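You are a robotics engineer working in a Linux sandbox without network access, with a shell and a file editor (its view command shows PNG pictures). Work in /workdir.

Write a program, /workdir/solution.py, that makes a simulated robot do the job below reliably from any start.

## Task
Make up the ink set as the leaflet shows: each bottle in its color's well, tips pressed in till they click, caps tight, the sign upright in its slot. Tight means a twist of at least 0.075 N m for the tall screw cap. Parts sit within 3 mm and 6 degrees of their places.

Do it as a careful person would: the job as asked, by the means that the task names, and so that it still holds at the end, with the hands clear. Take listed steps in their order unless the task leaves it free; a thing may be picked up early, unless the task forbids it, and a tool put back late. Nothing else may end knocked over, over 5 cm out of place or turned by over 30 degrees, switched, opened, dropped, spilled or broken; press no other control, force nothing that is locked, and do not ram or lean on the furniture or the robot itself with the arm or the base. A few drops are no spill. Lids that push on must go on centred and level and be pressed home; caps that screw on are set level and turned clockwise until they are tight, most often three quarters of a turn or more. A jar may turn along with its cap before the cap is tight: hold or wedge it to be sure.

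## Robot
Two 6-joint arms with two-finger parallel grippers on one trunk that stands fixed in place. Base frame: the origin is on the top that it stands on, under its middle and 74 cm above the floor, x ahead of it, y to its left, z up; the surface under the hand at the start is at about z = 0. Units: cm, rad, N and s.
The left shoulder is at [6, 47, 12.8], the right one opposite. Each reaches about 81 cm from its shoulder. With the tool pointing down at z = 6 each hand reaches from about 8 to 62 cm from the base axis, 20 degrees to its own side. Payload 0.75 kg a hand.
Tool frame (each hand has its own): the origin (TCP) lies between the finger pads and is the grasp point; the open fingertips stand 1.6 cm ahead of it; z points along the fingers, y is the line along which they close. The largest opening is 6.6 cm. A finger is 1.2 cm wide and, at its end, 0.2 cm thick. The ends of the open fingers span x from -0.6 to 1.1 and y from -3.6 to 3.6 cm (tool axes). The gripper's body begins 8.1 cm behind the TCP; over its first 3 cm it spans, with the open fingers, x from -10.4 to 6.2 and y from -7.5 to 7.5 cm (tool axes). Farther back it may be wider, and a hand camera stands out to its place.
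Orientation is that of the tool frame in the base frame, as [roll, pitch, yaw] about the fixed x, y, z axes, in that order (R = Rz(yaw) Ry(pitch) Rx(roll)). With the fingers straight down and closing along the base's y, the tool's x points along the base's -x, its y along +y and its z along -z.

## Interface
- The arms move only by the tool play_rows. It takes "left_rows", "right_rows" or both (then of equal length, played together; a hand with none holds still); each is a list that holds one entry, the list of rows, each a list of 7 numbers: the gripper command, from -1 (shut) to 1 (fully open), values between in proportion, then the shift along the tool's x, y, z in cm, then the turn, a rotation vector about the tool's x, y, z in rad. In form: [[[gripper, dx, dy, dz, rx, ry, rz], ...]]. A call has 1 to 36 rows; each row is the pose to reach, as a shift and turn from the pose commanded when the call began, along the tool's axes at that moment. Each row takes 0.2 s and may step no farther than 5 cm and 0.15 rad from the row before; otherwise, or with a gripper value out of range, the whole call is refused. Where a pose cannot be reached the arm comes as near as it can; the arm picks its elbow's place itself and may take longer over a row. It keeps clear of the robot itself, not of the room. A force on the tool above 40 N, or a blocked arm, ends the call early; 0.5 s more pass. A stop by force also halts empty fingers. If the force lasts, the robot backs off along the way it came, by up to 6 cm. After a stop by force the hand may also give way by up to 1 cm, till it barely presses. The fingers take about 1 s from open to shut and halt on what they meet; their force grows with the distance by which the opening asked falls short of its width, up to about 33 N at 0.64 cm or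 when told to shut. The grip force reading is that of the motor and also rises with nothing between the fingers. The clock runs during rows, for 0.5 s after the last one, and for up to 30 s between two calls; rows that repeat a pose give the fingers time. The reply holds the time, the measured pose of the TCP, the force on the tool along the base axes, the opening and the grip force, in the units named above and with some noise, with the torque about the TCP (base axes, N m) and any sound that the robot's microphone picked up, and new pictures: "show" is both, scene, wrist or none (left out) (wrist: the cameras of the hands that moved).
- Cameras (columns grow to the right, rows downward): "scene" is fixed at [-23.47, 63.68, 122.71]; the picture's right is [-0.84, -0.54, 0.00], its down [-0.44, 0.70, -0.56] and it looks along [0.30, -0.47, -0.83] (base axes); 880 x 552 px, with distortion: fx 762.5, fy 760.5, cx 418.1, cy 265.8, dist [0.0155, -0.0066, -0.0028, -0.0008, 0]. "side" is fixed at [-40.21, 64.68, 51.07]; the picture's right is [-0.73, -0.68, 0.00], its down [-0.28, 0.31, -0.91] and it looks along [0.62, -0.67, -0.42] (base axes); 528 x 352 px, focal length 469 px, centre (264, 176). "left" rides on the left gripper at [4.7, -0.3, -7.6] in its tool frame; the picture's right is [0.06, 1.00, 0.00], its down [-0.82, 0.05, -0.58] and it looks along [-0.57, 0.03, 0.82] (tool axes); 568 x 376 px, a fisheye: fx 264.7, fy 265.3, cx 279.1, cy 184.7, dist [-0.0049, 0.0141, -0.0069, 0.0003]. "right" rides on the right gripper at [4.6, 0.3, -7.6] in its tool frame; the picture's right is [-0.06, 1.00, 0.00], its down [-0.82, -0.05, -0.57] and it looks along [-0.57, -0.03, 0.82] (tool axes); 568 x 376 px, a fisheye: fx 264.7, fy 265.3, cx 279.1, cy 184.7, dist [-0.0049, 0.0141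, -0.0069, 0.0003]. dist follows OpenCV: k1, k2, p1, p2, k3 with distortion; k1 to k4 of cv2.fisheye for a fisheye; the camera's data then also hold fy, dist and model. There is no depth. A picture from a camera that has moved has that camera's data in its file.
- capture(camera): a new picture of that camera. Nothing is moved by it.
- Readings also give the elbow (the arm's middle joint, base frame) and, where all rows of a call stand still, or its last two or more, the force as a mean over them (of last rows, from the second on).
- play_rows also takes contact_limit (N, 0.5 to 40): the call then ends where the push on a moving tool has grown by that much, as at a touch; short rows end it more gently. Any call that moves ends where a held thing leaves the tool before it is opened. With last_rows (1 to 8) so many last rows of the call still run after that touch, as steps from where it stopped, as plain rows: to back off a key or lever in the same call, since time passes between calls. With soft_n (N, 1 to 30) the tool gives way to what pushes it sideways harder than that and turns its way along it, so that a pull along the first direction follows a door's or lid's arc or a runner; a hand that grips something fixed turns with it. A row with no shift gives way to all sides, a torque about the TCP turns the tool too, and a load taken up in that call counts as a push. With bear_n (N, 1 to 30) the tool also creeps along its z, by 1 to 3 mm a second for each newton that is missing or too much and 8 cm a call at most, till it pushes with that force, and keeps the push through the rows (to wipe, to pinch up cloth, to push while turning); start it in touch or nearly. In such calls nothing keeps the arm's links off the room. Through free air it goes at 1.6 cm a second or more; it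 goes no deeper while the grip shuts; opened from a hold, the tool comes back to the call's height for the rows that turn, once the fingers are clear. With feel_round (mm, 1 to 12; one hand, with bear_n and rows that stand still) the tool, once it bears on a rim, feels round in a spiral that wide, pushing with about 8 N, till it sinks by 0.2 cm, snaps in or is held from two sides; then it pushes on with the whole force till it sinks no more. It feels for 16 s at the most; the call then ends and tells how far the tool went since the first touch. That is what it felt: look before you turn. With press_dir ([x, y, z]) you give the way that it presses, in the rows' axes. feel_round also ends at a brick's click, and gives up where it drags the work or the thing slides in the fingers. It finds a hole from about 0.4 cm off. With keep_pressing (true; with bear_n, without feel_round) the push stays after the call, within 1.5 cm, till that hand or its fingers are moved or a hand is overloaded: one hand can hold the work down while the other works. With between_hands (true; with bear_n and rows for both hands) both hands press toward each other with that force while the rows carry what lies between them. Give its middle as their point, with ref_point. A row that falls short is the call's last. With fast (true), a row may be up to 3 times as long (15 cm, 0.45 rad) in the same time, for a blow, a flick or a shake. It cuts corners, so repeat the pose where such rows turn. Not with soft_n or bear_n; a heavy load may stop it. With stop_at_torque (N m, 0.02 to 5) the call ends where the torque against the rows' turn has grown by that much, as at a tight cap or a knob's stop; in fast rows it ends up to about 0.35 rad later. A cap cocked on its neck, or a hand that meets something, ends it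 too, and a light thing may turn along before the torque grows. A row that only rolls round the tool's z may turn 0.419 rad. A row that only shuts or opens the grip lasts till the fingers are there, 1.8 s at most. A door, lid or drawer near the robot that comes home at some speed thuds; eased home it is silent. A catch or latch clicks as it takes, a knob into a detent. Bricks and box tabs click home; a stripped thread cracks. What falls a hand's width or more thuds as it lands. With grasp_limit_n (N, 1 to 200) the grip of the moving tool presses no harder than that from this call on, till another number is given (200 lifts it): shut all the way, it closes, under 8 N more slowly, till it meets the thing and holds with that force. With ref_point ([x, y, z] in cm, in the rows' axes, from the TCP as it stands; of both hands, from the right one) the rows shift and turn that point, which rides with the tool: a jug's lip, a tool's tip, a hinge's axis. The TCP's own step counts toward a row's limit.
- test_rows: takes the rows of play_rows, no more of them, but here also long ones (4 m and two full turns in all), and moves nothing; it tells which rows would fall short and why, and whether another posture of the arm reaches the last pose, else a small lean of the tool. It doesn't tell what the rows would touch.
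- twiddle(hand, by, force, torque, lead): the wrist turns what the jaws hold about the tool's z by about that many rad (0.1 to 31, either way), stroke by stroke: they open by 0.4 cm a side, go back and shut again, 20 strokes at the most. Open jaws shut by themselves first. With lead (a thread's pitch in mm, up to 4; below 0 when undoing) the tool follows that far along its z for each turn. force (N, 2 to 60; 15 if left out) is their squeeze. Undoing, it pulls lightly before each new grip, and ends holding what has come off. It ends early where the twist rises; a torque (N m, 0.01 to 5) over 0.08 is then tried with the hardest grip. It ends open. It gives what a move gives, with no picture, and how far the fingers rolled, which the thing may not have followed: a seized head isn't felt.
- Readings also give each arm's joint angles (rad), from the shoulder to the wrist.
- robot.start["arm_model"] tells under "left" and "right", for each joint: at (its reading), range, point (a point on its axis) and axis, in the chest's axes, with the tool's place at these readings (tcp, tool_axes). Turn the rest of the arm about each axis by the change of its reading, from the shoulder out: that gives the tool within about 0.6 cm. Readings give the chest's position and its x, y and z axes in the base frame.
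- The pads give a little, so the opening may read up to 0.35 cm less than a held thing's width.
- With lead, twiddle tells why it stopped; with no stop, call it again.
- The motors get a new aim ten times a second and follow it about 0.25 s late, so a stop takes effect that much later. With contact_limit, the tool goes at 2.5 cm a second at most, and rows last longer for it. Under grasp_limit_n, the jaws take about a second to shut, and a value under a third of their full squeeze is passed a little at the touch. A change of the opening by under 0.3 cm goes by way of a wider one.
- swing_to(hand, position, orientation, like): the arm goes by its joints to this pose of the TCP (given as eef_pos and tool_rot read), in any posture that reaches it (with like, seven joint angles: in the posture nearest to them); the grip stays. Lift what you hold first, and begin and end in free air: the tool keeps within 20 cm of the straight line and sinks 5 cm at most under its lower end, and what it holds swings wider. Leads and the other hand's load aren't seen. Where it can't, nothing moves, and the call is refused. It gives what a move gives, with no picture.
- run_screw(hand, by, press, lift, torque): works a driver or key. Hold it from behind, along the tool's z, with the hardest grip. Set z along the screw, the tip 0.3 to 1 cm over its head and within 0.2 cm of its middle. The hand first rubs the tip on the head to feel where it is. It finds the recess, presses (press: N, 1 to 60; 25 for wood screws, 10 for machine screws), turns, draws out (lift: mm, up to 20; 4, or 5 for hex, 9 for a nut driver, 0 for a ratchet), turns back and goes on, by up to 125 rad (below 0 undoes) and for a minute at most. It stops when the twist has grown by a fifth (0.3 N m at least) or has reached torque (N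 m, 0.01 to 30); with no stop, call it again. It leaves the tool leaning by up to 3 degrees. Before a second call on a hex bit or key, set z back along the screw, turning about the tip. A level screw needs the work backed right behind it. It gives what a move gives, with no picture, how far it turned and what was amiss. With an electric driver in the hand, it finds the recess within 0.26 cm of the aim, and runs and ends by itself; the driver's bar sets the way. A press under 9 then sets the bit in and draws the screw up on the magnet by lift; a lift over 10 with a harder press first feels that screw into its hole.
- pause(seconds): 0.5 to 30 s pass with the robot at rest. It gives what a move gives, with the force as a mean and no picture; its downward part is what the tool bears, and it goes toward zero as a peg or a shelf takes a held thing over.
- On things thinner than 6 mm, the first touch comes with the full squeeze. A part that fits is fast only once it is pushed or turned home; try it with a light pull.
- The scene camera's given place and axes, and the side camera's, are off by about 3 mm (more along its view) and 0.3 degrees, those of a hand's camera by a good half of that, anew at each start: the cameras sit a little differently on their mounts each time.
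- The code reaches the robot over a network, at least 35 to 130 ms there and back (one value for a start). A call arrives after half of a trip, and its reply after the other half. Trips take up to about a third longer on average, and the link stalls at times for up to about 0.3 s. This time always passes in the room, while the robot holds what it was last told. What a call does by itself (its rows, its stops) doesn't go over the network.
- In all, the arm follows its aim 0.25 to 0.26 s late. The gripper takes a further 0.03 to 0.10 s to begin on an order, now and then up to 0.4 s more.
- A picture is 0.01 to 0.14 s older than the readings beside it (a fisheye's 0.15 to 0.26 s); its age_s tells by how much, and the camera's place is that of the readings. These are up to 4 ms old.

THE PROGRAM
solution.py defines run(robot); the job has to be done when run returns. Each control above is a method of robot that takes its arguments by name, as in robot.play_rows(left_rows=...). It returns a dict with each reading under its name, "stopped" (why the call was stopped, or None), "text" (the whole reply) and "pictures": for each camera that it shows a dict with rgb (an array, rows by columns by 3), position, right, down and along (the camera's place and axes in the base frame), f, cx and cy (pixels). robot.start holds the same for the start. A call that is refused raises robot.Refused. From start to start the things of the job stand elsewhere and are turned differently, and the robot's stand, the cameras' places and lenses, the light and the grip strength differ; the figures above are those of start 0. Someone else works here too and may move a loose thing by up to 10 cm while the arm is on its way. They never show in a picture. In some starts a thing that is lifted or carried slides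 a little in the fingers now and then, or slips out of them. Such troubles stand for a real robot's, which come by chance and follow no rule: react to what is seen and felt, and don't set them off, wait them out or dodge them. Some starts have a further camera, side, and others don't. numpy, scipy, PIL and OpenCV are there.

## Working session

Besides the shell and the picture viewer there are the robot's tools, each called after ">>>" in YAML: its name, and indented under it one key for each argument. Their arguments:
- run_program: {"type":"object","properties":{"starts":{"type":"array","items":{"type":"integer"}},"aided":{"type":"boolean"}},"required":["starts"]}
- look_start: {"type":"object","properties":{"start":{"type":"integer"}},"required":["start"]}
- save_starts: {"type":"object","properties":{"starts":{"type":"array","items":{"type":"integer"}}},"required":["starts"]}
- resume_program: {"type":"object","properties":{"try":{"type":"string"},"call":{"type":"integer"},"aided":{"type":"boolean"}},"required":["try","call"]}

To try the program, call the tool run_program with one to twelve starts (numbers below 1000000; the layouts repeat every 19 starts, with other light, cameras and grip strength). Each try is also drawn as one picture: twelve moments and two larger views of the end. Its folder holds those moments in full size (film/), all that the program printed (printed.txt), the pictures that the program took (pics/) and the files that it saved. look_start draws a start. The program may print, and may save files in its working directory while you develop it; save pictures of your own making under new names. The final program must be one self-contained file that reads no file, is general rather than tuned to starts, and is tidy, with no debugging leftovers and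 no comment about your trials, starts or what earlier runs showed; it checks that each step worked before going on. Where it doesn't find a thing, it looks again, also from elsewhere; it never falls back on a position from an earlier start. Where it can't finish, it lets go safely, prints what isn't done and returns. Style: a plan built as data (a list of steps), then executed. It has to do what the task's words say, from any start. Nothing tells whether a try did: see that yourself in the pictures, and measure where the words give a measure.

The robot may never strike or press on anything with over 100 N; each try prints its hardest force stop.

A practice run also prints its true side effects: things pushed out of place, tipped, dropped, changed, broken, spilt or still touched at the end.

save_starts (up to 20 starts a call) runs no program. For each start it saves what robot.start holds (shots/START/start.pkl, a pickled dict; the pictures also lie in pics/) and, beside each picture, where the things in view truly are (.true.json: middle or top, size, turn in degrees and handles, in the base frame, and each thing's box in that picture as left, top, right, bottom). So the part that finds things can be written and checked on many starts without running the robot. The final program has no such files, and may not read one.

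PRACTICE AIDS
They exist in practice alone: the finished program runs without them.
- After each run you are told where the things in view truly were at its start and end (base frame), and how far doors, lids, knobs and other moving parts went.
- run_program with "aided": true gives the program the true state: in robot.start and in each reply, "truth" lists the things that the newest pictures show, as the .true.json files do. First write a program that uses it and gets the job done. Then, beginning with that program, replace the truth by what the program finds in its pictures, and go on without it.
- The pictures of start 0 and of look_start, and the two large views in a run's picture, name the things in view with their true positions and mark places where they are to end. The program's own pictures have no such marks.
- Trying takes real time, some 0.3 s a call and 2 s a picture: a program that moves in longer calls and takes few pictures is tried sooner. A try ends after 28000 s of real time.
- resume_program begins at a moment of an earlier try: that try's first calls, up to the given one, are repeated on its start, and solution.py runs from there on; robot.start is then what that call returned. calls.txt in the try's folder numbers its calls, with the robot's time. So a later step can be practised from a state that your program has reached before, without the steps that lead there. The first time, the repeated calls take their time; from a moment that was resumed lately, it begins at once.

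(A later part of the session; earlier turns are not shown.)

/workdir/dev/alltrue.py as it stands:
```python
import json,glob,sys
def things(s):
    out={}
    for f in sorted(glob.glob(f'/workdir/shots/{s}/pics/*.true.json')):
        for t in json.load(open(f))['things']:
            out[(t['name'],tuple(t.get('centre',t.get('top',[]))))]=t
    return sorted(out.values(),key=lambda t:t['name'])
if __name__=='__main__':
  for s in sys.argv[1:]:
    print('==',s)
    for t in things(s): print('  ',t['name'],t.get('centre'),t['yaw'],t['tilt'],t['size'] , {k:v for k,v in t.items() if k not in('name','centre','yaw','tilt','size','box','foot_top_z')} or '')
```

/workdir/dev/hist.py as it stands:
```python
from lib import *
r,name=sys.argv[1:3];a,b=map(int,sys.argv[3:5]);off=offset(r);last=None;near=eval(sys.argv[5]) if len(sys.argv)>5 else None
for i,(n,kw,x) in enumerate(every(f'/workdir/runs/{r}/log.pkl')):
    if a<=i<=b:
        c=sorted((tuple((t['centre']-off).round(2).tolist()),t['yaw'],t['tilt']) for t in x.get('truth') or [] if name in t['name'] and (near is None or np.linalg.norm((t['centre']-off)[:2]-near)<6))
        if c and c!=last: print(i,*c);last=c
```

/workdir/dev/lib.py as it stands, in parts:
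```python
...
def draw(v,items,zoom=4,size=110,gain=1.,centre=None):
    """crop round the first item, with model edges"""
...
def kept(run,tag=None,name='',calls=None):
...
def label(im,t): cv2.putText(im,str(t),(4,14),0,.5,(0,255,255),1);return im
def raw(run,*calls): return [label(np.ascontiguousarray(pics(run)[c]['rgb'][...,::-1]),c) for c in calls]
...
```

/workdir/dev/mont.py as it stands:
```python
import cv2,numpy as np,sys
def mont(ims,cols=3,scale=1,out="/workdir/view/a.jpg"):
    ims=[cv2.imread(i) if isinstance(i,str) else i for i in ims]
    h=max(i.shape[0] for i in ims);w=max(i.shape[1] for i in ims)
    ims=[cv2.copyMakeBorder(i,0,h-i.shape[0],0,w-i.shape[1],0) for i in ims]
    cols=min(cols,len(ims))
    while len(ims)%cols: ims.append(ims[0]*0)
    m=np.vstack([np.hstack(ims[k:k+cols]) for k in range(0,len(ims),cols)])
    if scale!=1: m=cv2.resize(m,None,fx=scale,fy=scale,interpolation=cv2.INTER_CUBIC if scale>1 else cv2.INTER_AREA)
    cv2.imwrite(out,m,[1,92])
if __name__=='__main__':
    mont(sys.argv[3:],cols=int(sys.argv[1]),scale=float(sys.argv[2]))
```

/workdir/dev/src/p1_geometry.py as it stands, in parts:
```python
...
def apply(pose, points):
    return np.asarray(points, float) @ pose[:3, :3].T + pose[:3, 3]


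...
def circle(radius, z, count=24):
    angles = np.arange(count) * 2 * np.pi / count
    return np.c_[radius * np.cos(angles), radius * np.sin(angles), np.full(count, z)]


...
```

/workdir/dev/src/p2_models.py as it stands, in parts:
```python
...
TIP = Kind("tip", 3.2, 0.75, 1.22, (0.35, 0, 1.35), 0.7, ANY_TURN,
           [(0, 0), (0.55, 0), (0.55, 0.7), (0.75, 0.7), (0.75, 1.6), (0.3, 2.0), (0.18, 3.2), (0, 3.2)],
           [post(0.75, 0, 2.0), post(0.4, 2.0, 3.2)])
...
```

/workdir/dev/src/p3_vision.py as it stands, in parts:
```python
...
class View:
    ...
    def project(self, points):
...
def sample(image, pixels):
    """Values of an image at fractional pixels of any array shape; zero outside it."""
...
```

View /workdir/view/a.jpg

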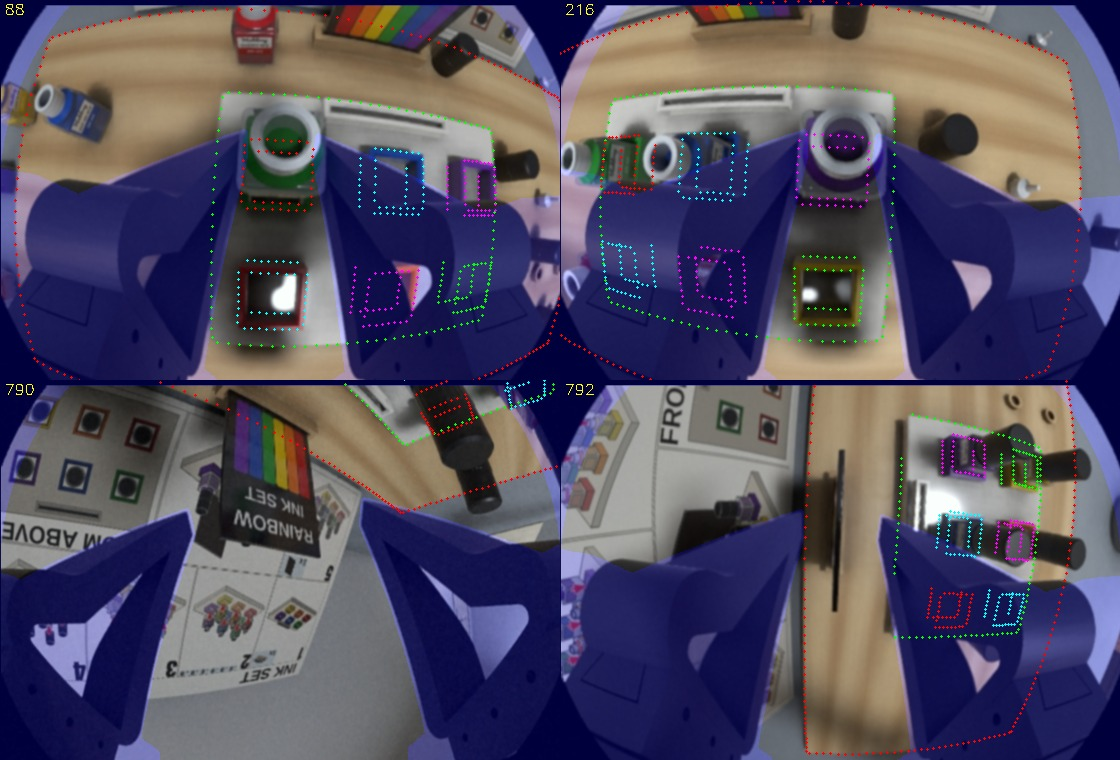

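```bash
cd /workdir/dev; tb(){ grep -v 'follow\|settle\| view \|push' ../runs/$1/trace.txt | grep -B$3 -A${4:-0} -m${5:-1} "TROUBLE.*$2" | sed -E 's/ +/ /g; s/\[ /[/g; s/ \]/]/g; s/np.float64//g' | cut -c1-${W:-190}; echo; }; declare -f tb > tb.sh; tb 027_start57 'not as' 4 12; tb 027_start57 'within' 3; W=260 tb 027_start59 stopped 5 0 3; tb 027_start59 clear 5;  tb 027_start60 leans 4 0 2; tb 027_start67 'not as' 4 10
```

```text
[358 583s] travel left 0 0 1.9 [0.1 -0.45 1.9 0. 1.6 0.]
[359 588s] travel right 0 0 1.9 [1.19 0.05 2. 0.08 1.11 -1.28]
[361 594s] confirm tip 0.66 0.66 17 [0.4 -0.81 -0.09 0. 0. 0.06] err[0.6 -0.8 0.1] tilt 0/0 
[363 596s] confirm tip 0.37 0.06 20 [0.08 0.08 -0.11 0. 0. -0.01] err[0.7 -0.7 -0.] tilt 0/0 
[363 596s] TROUBLE the tip is not as it was
[366 600s] STEP blue tip clicked in cpu 114
[366 600s] travel right 0 0 1.9 [0.1 -0.45 1.9 0. 1.6 0.]
[369 604s] sighting tip [-12.18 -14.85 1.95] L False 0.4 5 err[9.2 -9.5 -8.5] tilt 90/0
[369 604s] search tip 1 [-12.18 -14.85 1.95] 1
[369 604s] travel right 0 0 1.9 [0.89 0.29 1.65 0.31 1.61 -2.37]
[371 612s] travel right 0 0 1.9 [1.66 -0. 2.06 -0.6 1.26 1.85]
[373 619s] sighting tip [-12.2 -13.97 1.94] L True 0.43 33 err[9. -0.7 -8.6] tilt 90/0
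[373 619s] PICK tip right tilt 7 cost 2.12 [8.95 -26.86 2.83] U -> [3.33 0.13 8.72] U
[373 619s] travel right 0 3 1.9 [0.55 0.14 1.89 -0.03 1.06 -0.3]
[375 627s] confirm tip 0.54 0.54 17 [0.51 -1.84 -0.04 0. 0. -0.05] err[0. -1.5 0.3] tilt 0/0 
[377 630s] confirm tip 0.55 0.54 20 [0.34 0.01 0.17 0. 0. 0.] err[0.4 -1.5 0.5] tilt 0/0 
[380 633s] closed tip 1.37

[462 744s] ! play_rows {'heard': 'snap'}
[462 744s] LOWERED tip [0. 0. 0.] [-0.36 -0.19 -0.6 -0.6 0.6 0.11]
[465 748s] STEP yellow tip clicked in cpu 125
[465 748s] TROUBLE there is no tip within reach

[276 494s] PICK yellow bottle left tilt 0 cost 1.89 [-5.08 34.19 3.13] U -> [-3.4 -7. 3.22] U
[276 494s] travel left 0 0 1.9 [0.53 -0.58 2.53 -0.03 1.23 -0.7]
[278 500s] confirm yellow bottle 0.53 0.53 14 [0.66 0.05 0.04 0. 0. 0.86] err[-0.1 -0.1 0.3] tilt 0/0 
[280 502s] confirm yellow bottle 0.57 0.55 20 [0.02 -0.06 0.17 0. 0. 1.28] err[-0.1 -0.2 0.5] tilt 0/0 
[281 504s] ! play_rows {'left hand out of reach, approached as far as the arm can': "row 1 (row 1: the arm would meet the robot's body; short by 0.5 cm and 0.017 rad)"}
[281 504s] TROUBLE the left arm was stopped on its way
[284 507s] STEP yellow bottle in its well cpu 125
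[284 507s] PICK yellow bottle left tilt 0 cost 1.89 [-5.01 34.18 3.15] U -> [-3.4 -7. 3.22] U
[284 507s] travel left 0 0 1.8 [0.51 -0.58 2.53 -0.03 1.23 0.88]
[286 511s] confirm yellow bottle 0.65 0.65 15 [-1.15 -0.3 -0.02 0. 0. 0.81] err[-1.2 -0.5 0.5] tilt 0/0 
[287 513s] ! play_rows {'left hand out of reach, approached as far as the arm can': "row 5 (row 5: the arm would meet the robot's body; short by 0.5 cm and 0.0 rad)"}
[287 513s] TROUBLE the left arm was stopped on its way
[290 516s] STEP yellow bottle in its well cpu 125
[290 516s] PICK yellow bottle left tilt 0 cost 1.99 [-5.12 34.15 3.15] U -> [-3.4 -7. 3.22] U
[290 516s] travel left 0 0 1.9 [0.54 -0.6 2.54 -0.03 1.24 -2.22]
[292 523s] confirm yellow bottle 0.54 0.54 14 [0.98 -0.49 0.01 0. 0. 0.64] err[-0.2 -0.9 0.5] tilt 0/0 
[293 524s] ! play_rows {'left hand out of reach, approached as far as the arm can': "row 5 (row 5: the arm would meet the robot's body; short by 0.8 cm and 0.0 rad)"}
[293 524s] TROUBLE the left arm was stopped on its way

[413 686s] inhand tip ((0.62), '[0.2 -0.05 0.36 -0.01 -0.79 0.]') 16 err? err? 
[421 694s] ! play_rows {'heard': 'snap'}
[421 694s] LOWERED tip [0. 0. 0.] [-0.34 -0.15 -0.44 0.12 0.27 0.31]
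[424 697s] STEP purple tip clicked in cpu 136
[424 697s] PICK tip right tilt -38 cost 3.1 [-20.44 -30.66 0.73] L -> [3.39 -6.89 8.72] U
[424 697s] TROUBLE the right hand has no clear way

[816 1370s] LOWERED sign [0. 0. 0.] [-2.83 3.28 1.71 1.39 0.01 0.03]
[823 1378s] travel left 0 0 1.9 [0.1 -0.45 1.9 0. 1.6 0.]
[824 1382s] travel right 0 0 1.9 [1.07 0.28 1.56 -0.37 0.6 0.52]
[826 1388s] confirm sign 0.64 0.64 6 [0.1 0.9 -0.36 0.04 -4.91 -0.36] err[1.2 -1.1 0.1] tilt 5/4 
[826 1388s] TROUBLE the sign leans
--
[878 1483s] LOWERED sign [0. 0. 0.] [0.46 -0.01 0.42 0.61 0.93 0.28]
[886 1492s] travel left 0 0 1.9 [0.1 -0.45 1.9 0. 1.6 0.]
[887 1496s] travel right 0 0 1.9 [1.07 0.28 1.56 -0.37 0.61 0.52]
[889 1502s] confirm sign 0.66 0.66 6 [0.08 1.43 -0.22 -0.01 -4.71 -0.22] err[1.4 -1.6 0.3] tilt 5/4 
[889 1502s] TROUBLE the sign leans

[807 1195s] travel left 0 0 1.9 [0.1 -0.45 1.9 0. 1.6 0.]
[808 1200s] travel right 0 0 1.9 [0.58 0.46 1.49 -0.25 0.97 0.7]
[810 1205s] confirm cap 0.86 0.86 20 [0.97 0.58 0.11 0. 0. -1.76] err[0.6 -1.3 0.6] tilt 90/89 
[812 1207s] confirm cap 0.7 0.6 20 [41.79 -3.53 0.27 -0. 0. 179.05] err[0.5 -1.6 0.9] tilt 90/89 
[812 1207s] TROUBLE the cap is not as it was
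[815 1211s] STEP orange cap tight cpu 124
[815 1211s] travel right 0 0 1.9 [0.1 -0.45 1.9 0. 1.6 0.]
[818 1214s] sighting cap [20.96 -27.69 1.27] L False 0.65 8 err[-1.4 1.1 0.7] tilt 90/89
[818 1214s] search cap 1 [20.96 -27.69 1.27] 1
[818 1214s] travel right 0 0 1.9 [0.4 0.66 0.98 0.16 1.58 -1.97]
[820 1221s] travel right 0 0 1.9 [0.72 0.18 1.84 -0.52 0.76 0.98]
[822 1227s] sighting cap [21.08 -27.93 1.24] L True 0.77 37 err[-0.2 -1.3 0.4] tilt 90/89
[822 1227s] PICK cap right tilt -105 cost 1.68 [21.08 -27.93 1.24] L -> [10. -37.9 1.25] L
[822 1227s] travel right 0 0 1.9 [0.59 0.44 1.52 -0.24 0.94 -2.42]
[824 1236s] confirm cap 0.67 0.67 19 [-0.43 0.9 -0.03 0. -0. -0.88] err[-0.6 -0.7 0.3] tilt 90/89 
```

```bash
cd /workdir/dev; cat > t6.py <<'E'
from lib import *
ims=[]
for r,c in (('027_start57',(361,363)),('027_start67',(810,812,824,826))):
  for k in kept(r,'confirm',calls=c):
    p=k.part;v=k.views[-1];print(k.n,sample(v.image,v.project(apply(k.after,circle(.5,1.6,4) if p.kind is TIP else [[0,0,0],[0,0,4.2]]))).round(),v.balance)
    ims.append(label(draw(v,[(p.edges,k.after)],zoom=2,size=150,gain=1.5),k.n))
ims+=[cv2.resize(x,None,fx=.53,fy=.53) for x in raw('027_start57',371,373)]
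mont(ims,4)
E
python3 t6.py; python3 hist.py 027_start60 sign 813 826;  W=120 ./tr 027_start60 814 823 ' view |travel'
```

```text
813 ((7.5, 0.1, 10.4), -90.0, 1)
814 ((7.4, 0.2, 10.3), -90.0, 1)
815 ((7.3, 0.2, 9.9), -90.0, 1)
816 ((7.3, 0.3, 9.6), -90.0, 1)
817 ((7.3, 0.3, 9.5), -90.0, 1)
818 ((7.4, 0.2, 9.4), -90.0, 0)
819 ((7.5, 0.2, 9.5), -90.0, 0)
820 ((7.5, 0.2, 9.5), -90.0, 1)
821 ((7.4, 0.2, 9.4), -90.0, 0)
822 ((6.9, 0.2, 9.4), -90.0, 4)
[814 1369s] follow left 1 [1.3 -0.8 5.32 -1.63 -4.5 1.94] [-0.49 0.02 -1.3]
[814 1369s] settle [0.84 -0.56 4.75 -0.64 0.09 0.01] 0.3
[815 1369s] push 0.4 N 1.9 [0.56 1.55 10.04 3.14 -4.38 -1.27] [7.34 0.66] [4.0, -5.1, 3.8] 0.19
[816 1370s] push 0.63 N 5.6 [3.85 1.28 15.83 -8.89 -7.89 3.58] [7.31 0.75] [-3.0, 1.5, -0.1] 0.19
[816 1370s] LOWERED sign [0. 0. 0.] [-2.83 3.28 1.71 1.39 0.01 0.03]
[817 1371s] settle [2.82 -1.66 0.17 -1.49 -0.06 -0.15] 3.3
[818 1372s] follow left 1 [-0.28 -2.66 6.44 2.22 -2.3 -2.77] [-0.86 0.56 -0.59]
[818 1372s] settle [0.89 -0.57 0.09 -0.98 0.58 -0.31] 1.1
[819 1373s] follow left 1 [-0.06 -0.82 1.94 -2.1 0.87 0.42] [-0.18 0.71 -0.38]
[819 1373s] settle [0.25 -0.66 0.23 -0.95 0.78 -0.38] 0.7
[820 1374s] follow left 1 [-0.77 -0.21 0.82 -0.51 1.09 0.38] [0.07 0.6 -0.25]
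[820 1374s] settle [-0.07 -0.61 0.22 -0.84 0.78 -0.49] 0.6
[823 1378s] follow left 4 [-0.01 -10.17 14.3 -3.77 1.62 2.04] [-2.07 2.95 0.15]Traceback (most recent call last):
  File "/workdir/dev/t6.py", line 5, in <module>
    p=k.part;v=k.views[-1];print(k.n,sample(v.image,v.project(apply(k.after,circle(.5,1.6,4) if p.kind is TIP else [[0,0,0],[0,0,4.2]]))).round(),v.balance)
                                                                                                                                                  ^^^^^^^^^
AttributeError: 'View' object has no attribute 'balance'
```

View /workdir/view/a.jpg

```text
The path /workdir/view/a.jpg does not exist. Please provide a valid path.
```

```bash
cd /workdir/dev && wc -l src/*.py && cat src/p1_geometry.py src/p2_*.py
```

```text
  163 src/p1_geometry.py
   71 src/p2_models.py
  357 src/p3_vision.py
  185 src/p4_finding.py
  287 src/p5_arm.py
   94 src/p6_planning.py
  209 src/p7_bench.py
  263 src/p8_job.py
   43 src/p9_plan.py
 1672 total
"""Make up the ink set: bottles into their wells, tips clicked in, caps tightened, sign into its slot.

All poses are 4 x 4 matrices in cm.  The world frame lies on the table under the middle of the six
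wells, x toward the leaflet and z up.  A part's frame lies in the middle of its foot, z along its axis.
"""
import contextlib
import functools
import itertools
from collections import namedtuple

import cv2
import numpy as np
from scipy.spatial.transform import Rotation

# ---------------------------------------------------------------------------------------------
# Geometry
# ---------------------------------------------------------------------------------------------

X, Y, Z = np.eye(3)


def unit(v):
    v = np.asarray(v, float)
    return v / np.maximum(np.linalg.norm(v, axis=-1, keepdims=True), 1e-12)


def shift(x=0.0, y=0.0, z=0.0):
    pose = np.eye(4)
    pose[:3, 3] = x, y, z
    return pose


def turn(vector):
    pose = np.eye(4)
    pose[:3, :3] = cv2.Rodrigues(np.asarray(vector, float))[0]
    return pose


def rotvec(pose):
    return Rotation.from_matrix(pose[:3, :3]).as_rotvec()


def inverse(pose):
    return np.linalg.inv(pose)


def apply(pose, points):
    return np.asarray(points, float) @ pose[:3, :3].T + pose[:3, 3]


def nudged(pose, twist):
    """The pose shifted by twist[:3] and turned about its own origin by twist[3:], in world axes."""
    new = turn(twist[3:]) @ pose
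    new[:3, 3] = pose[:3, 3] + twist[:3]
    return new


def twist_between(old, new):
    return np.r_[new[:3, 3] - old[:3, 3], rotvec(new[:3, :3] @ old[:3, :3].T)]


def raised(pose, height):
    return shift(z=height) @ pose


def pointing_down(facing, tilt):
    """A tool's turn: fingers down, then tilted to point toward the heading that it faces."""
    return turn(Z * facing) @ turn(Y * (np.pi - tilt))


def lean(pose):
    """Angle between a frame's z and the vertical."""
    return float(np.arccos(np.clip(pose[2, 2], -1, 1)))


def is_upright(pose):
    return pose[2, 2] > 0.9


def heading(vector):
    return float(np.arctan2(vector[1], vector[0]))


def wrapped(angle, period=2 * np.pi):
    return (angle + period / 2) % period - period / 2


def pose_jacobian(function, values, step=1e-5):
    """Twist of function(values) per unit of each value."""
    here = function(values)
    columns = []
    for change in np.eye(len(values)) * step:
        there = function(values + change)
        spin = there[:3, :3] @ here[:3, :3].T
        columns.append([*(there[:3, 3] - here[:3, 3]), spin[2, 1], spin[0, 2], spin[1, 0]])
    return np.array(columns).T / step


def box_corners(low, high):
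    return np.array(list(itertools.product(*zip(low, high))), float)


def circle(radius, z, count=24):
    angles = np.arange(count) * 2 * np.pi / count
    return np.c_[radius * np.cos(angles), radius * np.sin(angles), np.full(count, z)]


Solid = namedtuple("Solid", "pose half round")


def block(low, high, pose=np.eye(4)):
    return Solid(pose @ shift(*np.add(low, high) / 2), np.subtract(high, low) / 2, False)


def post(radius, bottom, top, pose=np.eye(4)):
    return block((-radius, -radius, bottom), (radius, radius, top), pose)._replace(round=True)


def rod(start, end, radius):
    along = np.subtract(end, start)
    pose = shift(*start) @ turn(Z * heading(along)) @ turn(Y * np.arccos(unit(along)[2]))
    return post(radius, 0, np.linalg.norm(along), pose)


def moved(pose, solids):
    return [solid._replace(pose=pose @ solid.pose) for solid in solids]


class Obstacles:
    """Blocks and posts that things must keep clear of and that cameras cannot see through."""

    def __init__(self, solids):
        self.frames = inverse(np.array([solid.pose for solid in solids]))
        self.half = np.array([solid.half for solid in solids])[:, :, None]
        self.round = np.array([solid.round for solid in solids])[:, None]

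    def local(self, points, chosen=slice(None)):
        return self.frames[chosen, :3, :3] @ points.T + self.frames[chosen, :3, 3:]

    def distances(self, points, chosen=slice(None)):
        local, half = np.abs(self.local(points, chosen)), self.half[chosen]
        x, y, z = np.moveaxis(local - half, 1, 0)
        x = np.where(self.round[chosen], np.sqrt(local[:, 0] ** 2 + local[:, 1] ** 2) - half[:, 0], x)
        y = np.where(self.round[chosen], -np.inf, y)
        outside = np.sqrt(sum(np.maximum(gap, 0) ** 2 for gap in (x, y, z)))
        return outside + np.minimum(np.maximum(np.maximum(x, y), z), 0)

    def clearance(self, points, enough=3.0):
        """The least distance of these points from any obstacle; more than enough counts as enough."""
        middle = points.mean(0, keepdims=True)
        near = self.distances(middle)[:, 0] < np.sqrt(((points - middle) ** 2).sum(1).max()) + enough
        return self.distances(points, near).min(initial=enough)

    def hide(self, eye, points):
        start = self.local(eye[None])
        ray = self.local(points) - start + 1e-9
        first, second = (-self.half - start) / ray, (self.half - start) / ray
        enters, leaves = np.minimum(first, second).max(1), np.maximum(first, second).min(1)
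        nearest = np.clip(-(start * ray)[:, :2].sum(1) / (ray[:, :2] ** 2).sum(1), enters, np.minimum(leaves, 1))
        passes = self.round & (((start + nearest[:, None] * ray)[:, :2] ** 2).sum(1) > self.half[:, 0] ** 2)
        return ((enters < leaves) & (enters > 0) & (enters < 1) & ~passes).any(0)


# ---------------------------------------------------------------------------------------------
# The station and the parts
# ---------------------------------------------------------------------------------------------

Colour = namedtuple("Colour", "hue width well")
COLOURS = {
    "red": Colour(356, 14, (-3.4, 7.0)),
    "orange": Colour(22, 10, (-3.4, 0.0)),
    "yellow": Colour(52, 11, (-3.4, -7.0)),
    "green": Colour(130, 35, (3.4, 7.0)),
    "blue": Colour(222, 18, (3.4, 0.0)),
    "purple": Colour(268, 24, (3.4, -7.0)),
}
BOARD_Z, TRAY_Z, WELL_Z = 1.2, 3.22, 4.78
BOARD = np.array([[-16.33, -31.43], [17.5, 31.43]])
TRAY = np.array([[-7.3, -10.66], [8.65, 10.66]])
WELL_OUTSIDE, WELL_INSIDE = 1.85, 1.5
SLOT_X, SLOT_Z, HOLDER_X = 7.55, 4.3, 14.6
LEAFLET = shift(19.2) @ turn(Y * np.radians(30))

FLOORS = [block((-200, -200, -9), (200, 200, 0)), block((*BOARD[0], -9), (*BOARD[1], BOARD_Z))]
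STATION = [block((*TRAY[0], 0), (*TRAY[1], TRAY_Z))]
STATION += [block((-WELL_OUTSIDE,) * 3, (WELL_OUTSIDE, WELL_OUTSIDE, WELL_Z), shift(*colour.well))
            for colour in COLOURS.values()]
FIXTURES = [block((-0.6, -4.5, 0), (0.6, 4.5, SLOT_Z), shift(SLOT_X)),
            block((-0.9, -4.8, 0), (0.9, 4.8, 2.4), shift(HOLDER_X)),
            block((0, -21, 0), (0.6, 21, 30), LEAFLET),
            block((19.2, -21, 0), (35, 21, 0.2))]
FIXTURES += [post(1.0, 0, 2.0, shift(x, y)) for x in (-5.0, -11.0) for y in (-16.1, -22.1, -28.1)]
WALLS = [block((36, -200, 0), (200, 200, 200)), block((-200, -200, 0), (200, -68, 200))]

# The robot's own mast, in its base frame.
MAST = [post(5.2, 0, 4.5), post(4.2, 4.5, 10), rod((-1, 0, 9), (-11, 0, 40), 3), post(11, 36, 70, shift(-8))]

# A kind of part: its height and half its width, the height at which it is gripped and by which point of
# the pads, how far it sinks into its place, the turns about its axis that leave it the same, the outline
# (radius, z) of what is round about it, and the solids that stand for it as an obstacle.
Kind = namedtuple("Kind", "name height radius grip pad depth spins profile solids")
QUARTER_TURNS, ANY_TURN = np.arange(4) * np.pi / 2, np.arange(16) * np.pi / 8
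BOTTLE = Kind("bottle", 6.2, 1.4, 3.1, (0.3, 0, 0.9), WELL_Z - TRAY_Z, QUARTER_TURNS,
              [(0, 4.9), (0.86, 4.9), (0.86, 6.2), (0, 6.2)],
              [block((-1.4, -1.4, 0), (1.4, 1.4, 4.5)), post(0.9, 4.5, 6.2)])
TIP = Kind("tip", 3.2, 0.75, 1.22, (0.35, 0, 1.35), 0.7, ANY_TURN,
           [(0, 0), (0.55, 0), (0.55, 0.7), (0.75, 0.7), (0.75, 1.6), (0.3, 2.0), (0.18, 3.2), (0, 3.2)],
           [post(0.75, 0, 2.0), post(0.4, 2.0, 3.2)])
CAP = Kind("cap", 4.2, 1.25, 2.3, (0.3, 0, 0.9), 0.7, ANY_TURN,
           [(0, 0), (1.25, 0), (1.25, 2.0), (1.2, 4.1), (1.1, 4.2), (0, 4.2)], [post(1.25, 0, 4.2)])
SIGN = Kind("sign", 12.5, 0.15, 10.7, (0.3, 0, 0.9), SLOT_Z - TRAY_Z, [0.0], [],
            [block((-4, -0.15, 0), (4, 0.15, 12.5))])

# Heights over a bottle's foot of a tip that is home, and of a cap that is loose and tight.
TIP_HOME, CAP_LOOSE, CAP_TIGHT = 5.5, 5.5, 5.0
SIGN_IN_HOLDER = shift(HOLDER_X, 0, BOARD_Z) @ turn(Z * np.pi / 2)
SIGN_IN_SLOT = shift(SLOT_X, 0, TRAY_Z) @ turn(Z * np.pi / 2)


def floor_height(points):
    """Height of the table, the board or the tray under these points."""
    flat = np.asarray(points)[..., :2]
    on_board, on_tray = (((flat > low) & (flat < high)).all(-1) for low, high in (BOARD, TRAY))
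    return np.where(on_tray, TRAY_Z, on_board * BOARD_Z)


def standing(x, y, yaw=0.0):
    return shift(x, y, floor_height((x, y))) @ turn(Z * yaw)


def lying(kind, x, y, yaw):
    return standing(x, y, yaw) @ shift(-kind.height / 2, 0, kind.radius) @ turn(Y * np.pi / 2)
```

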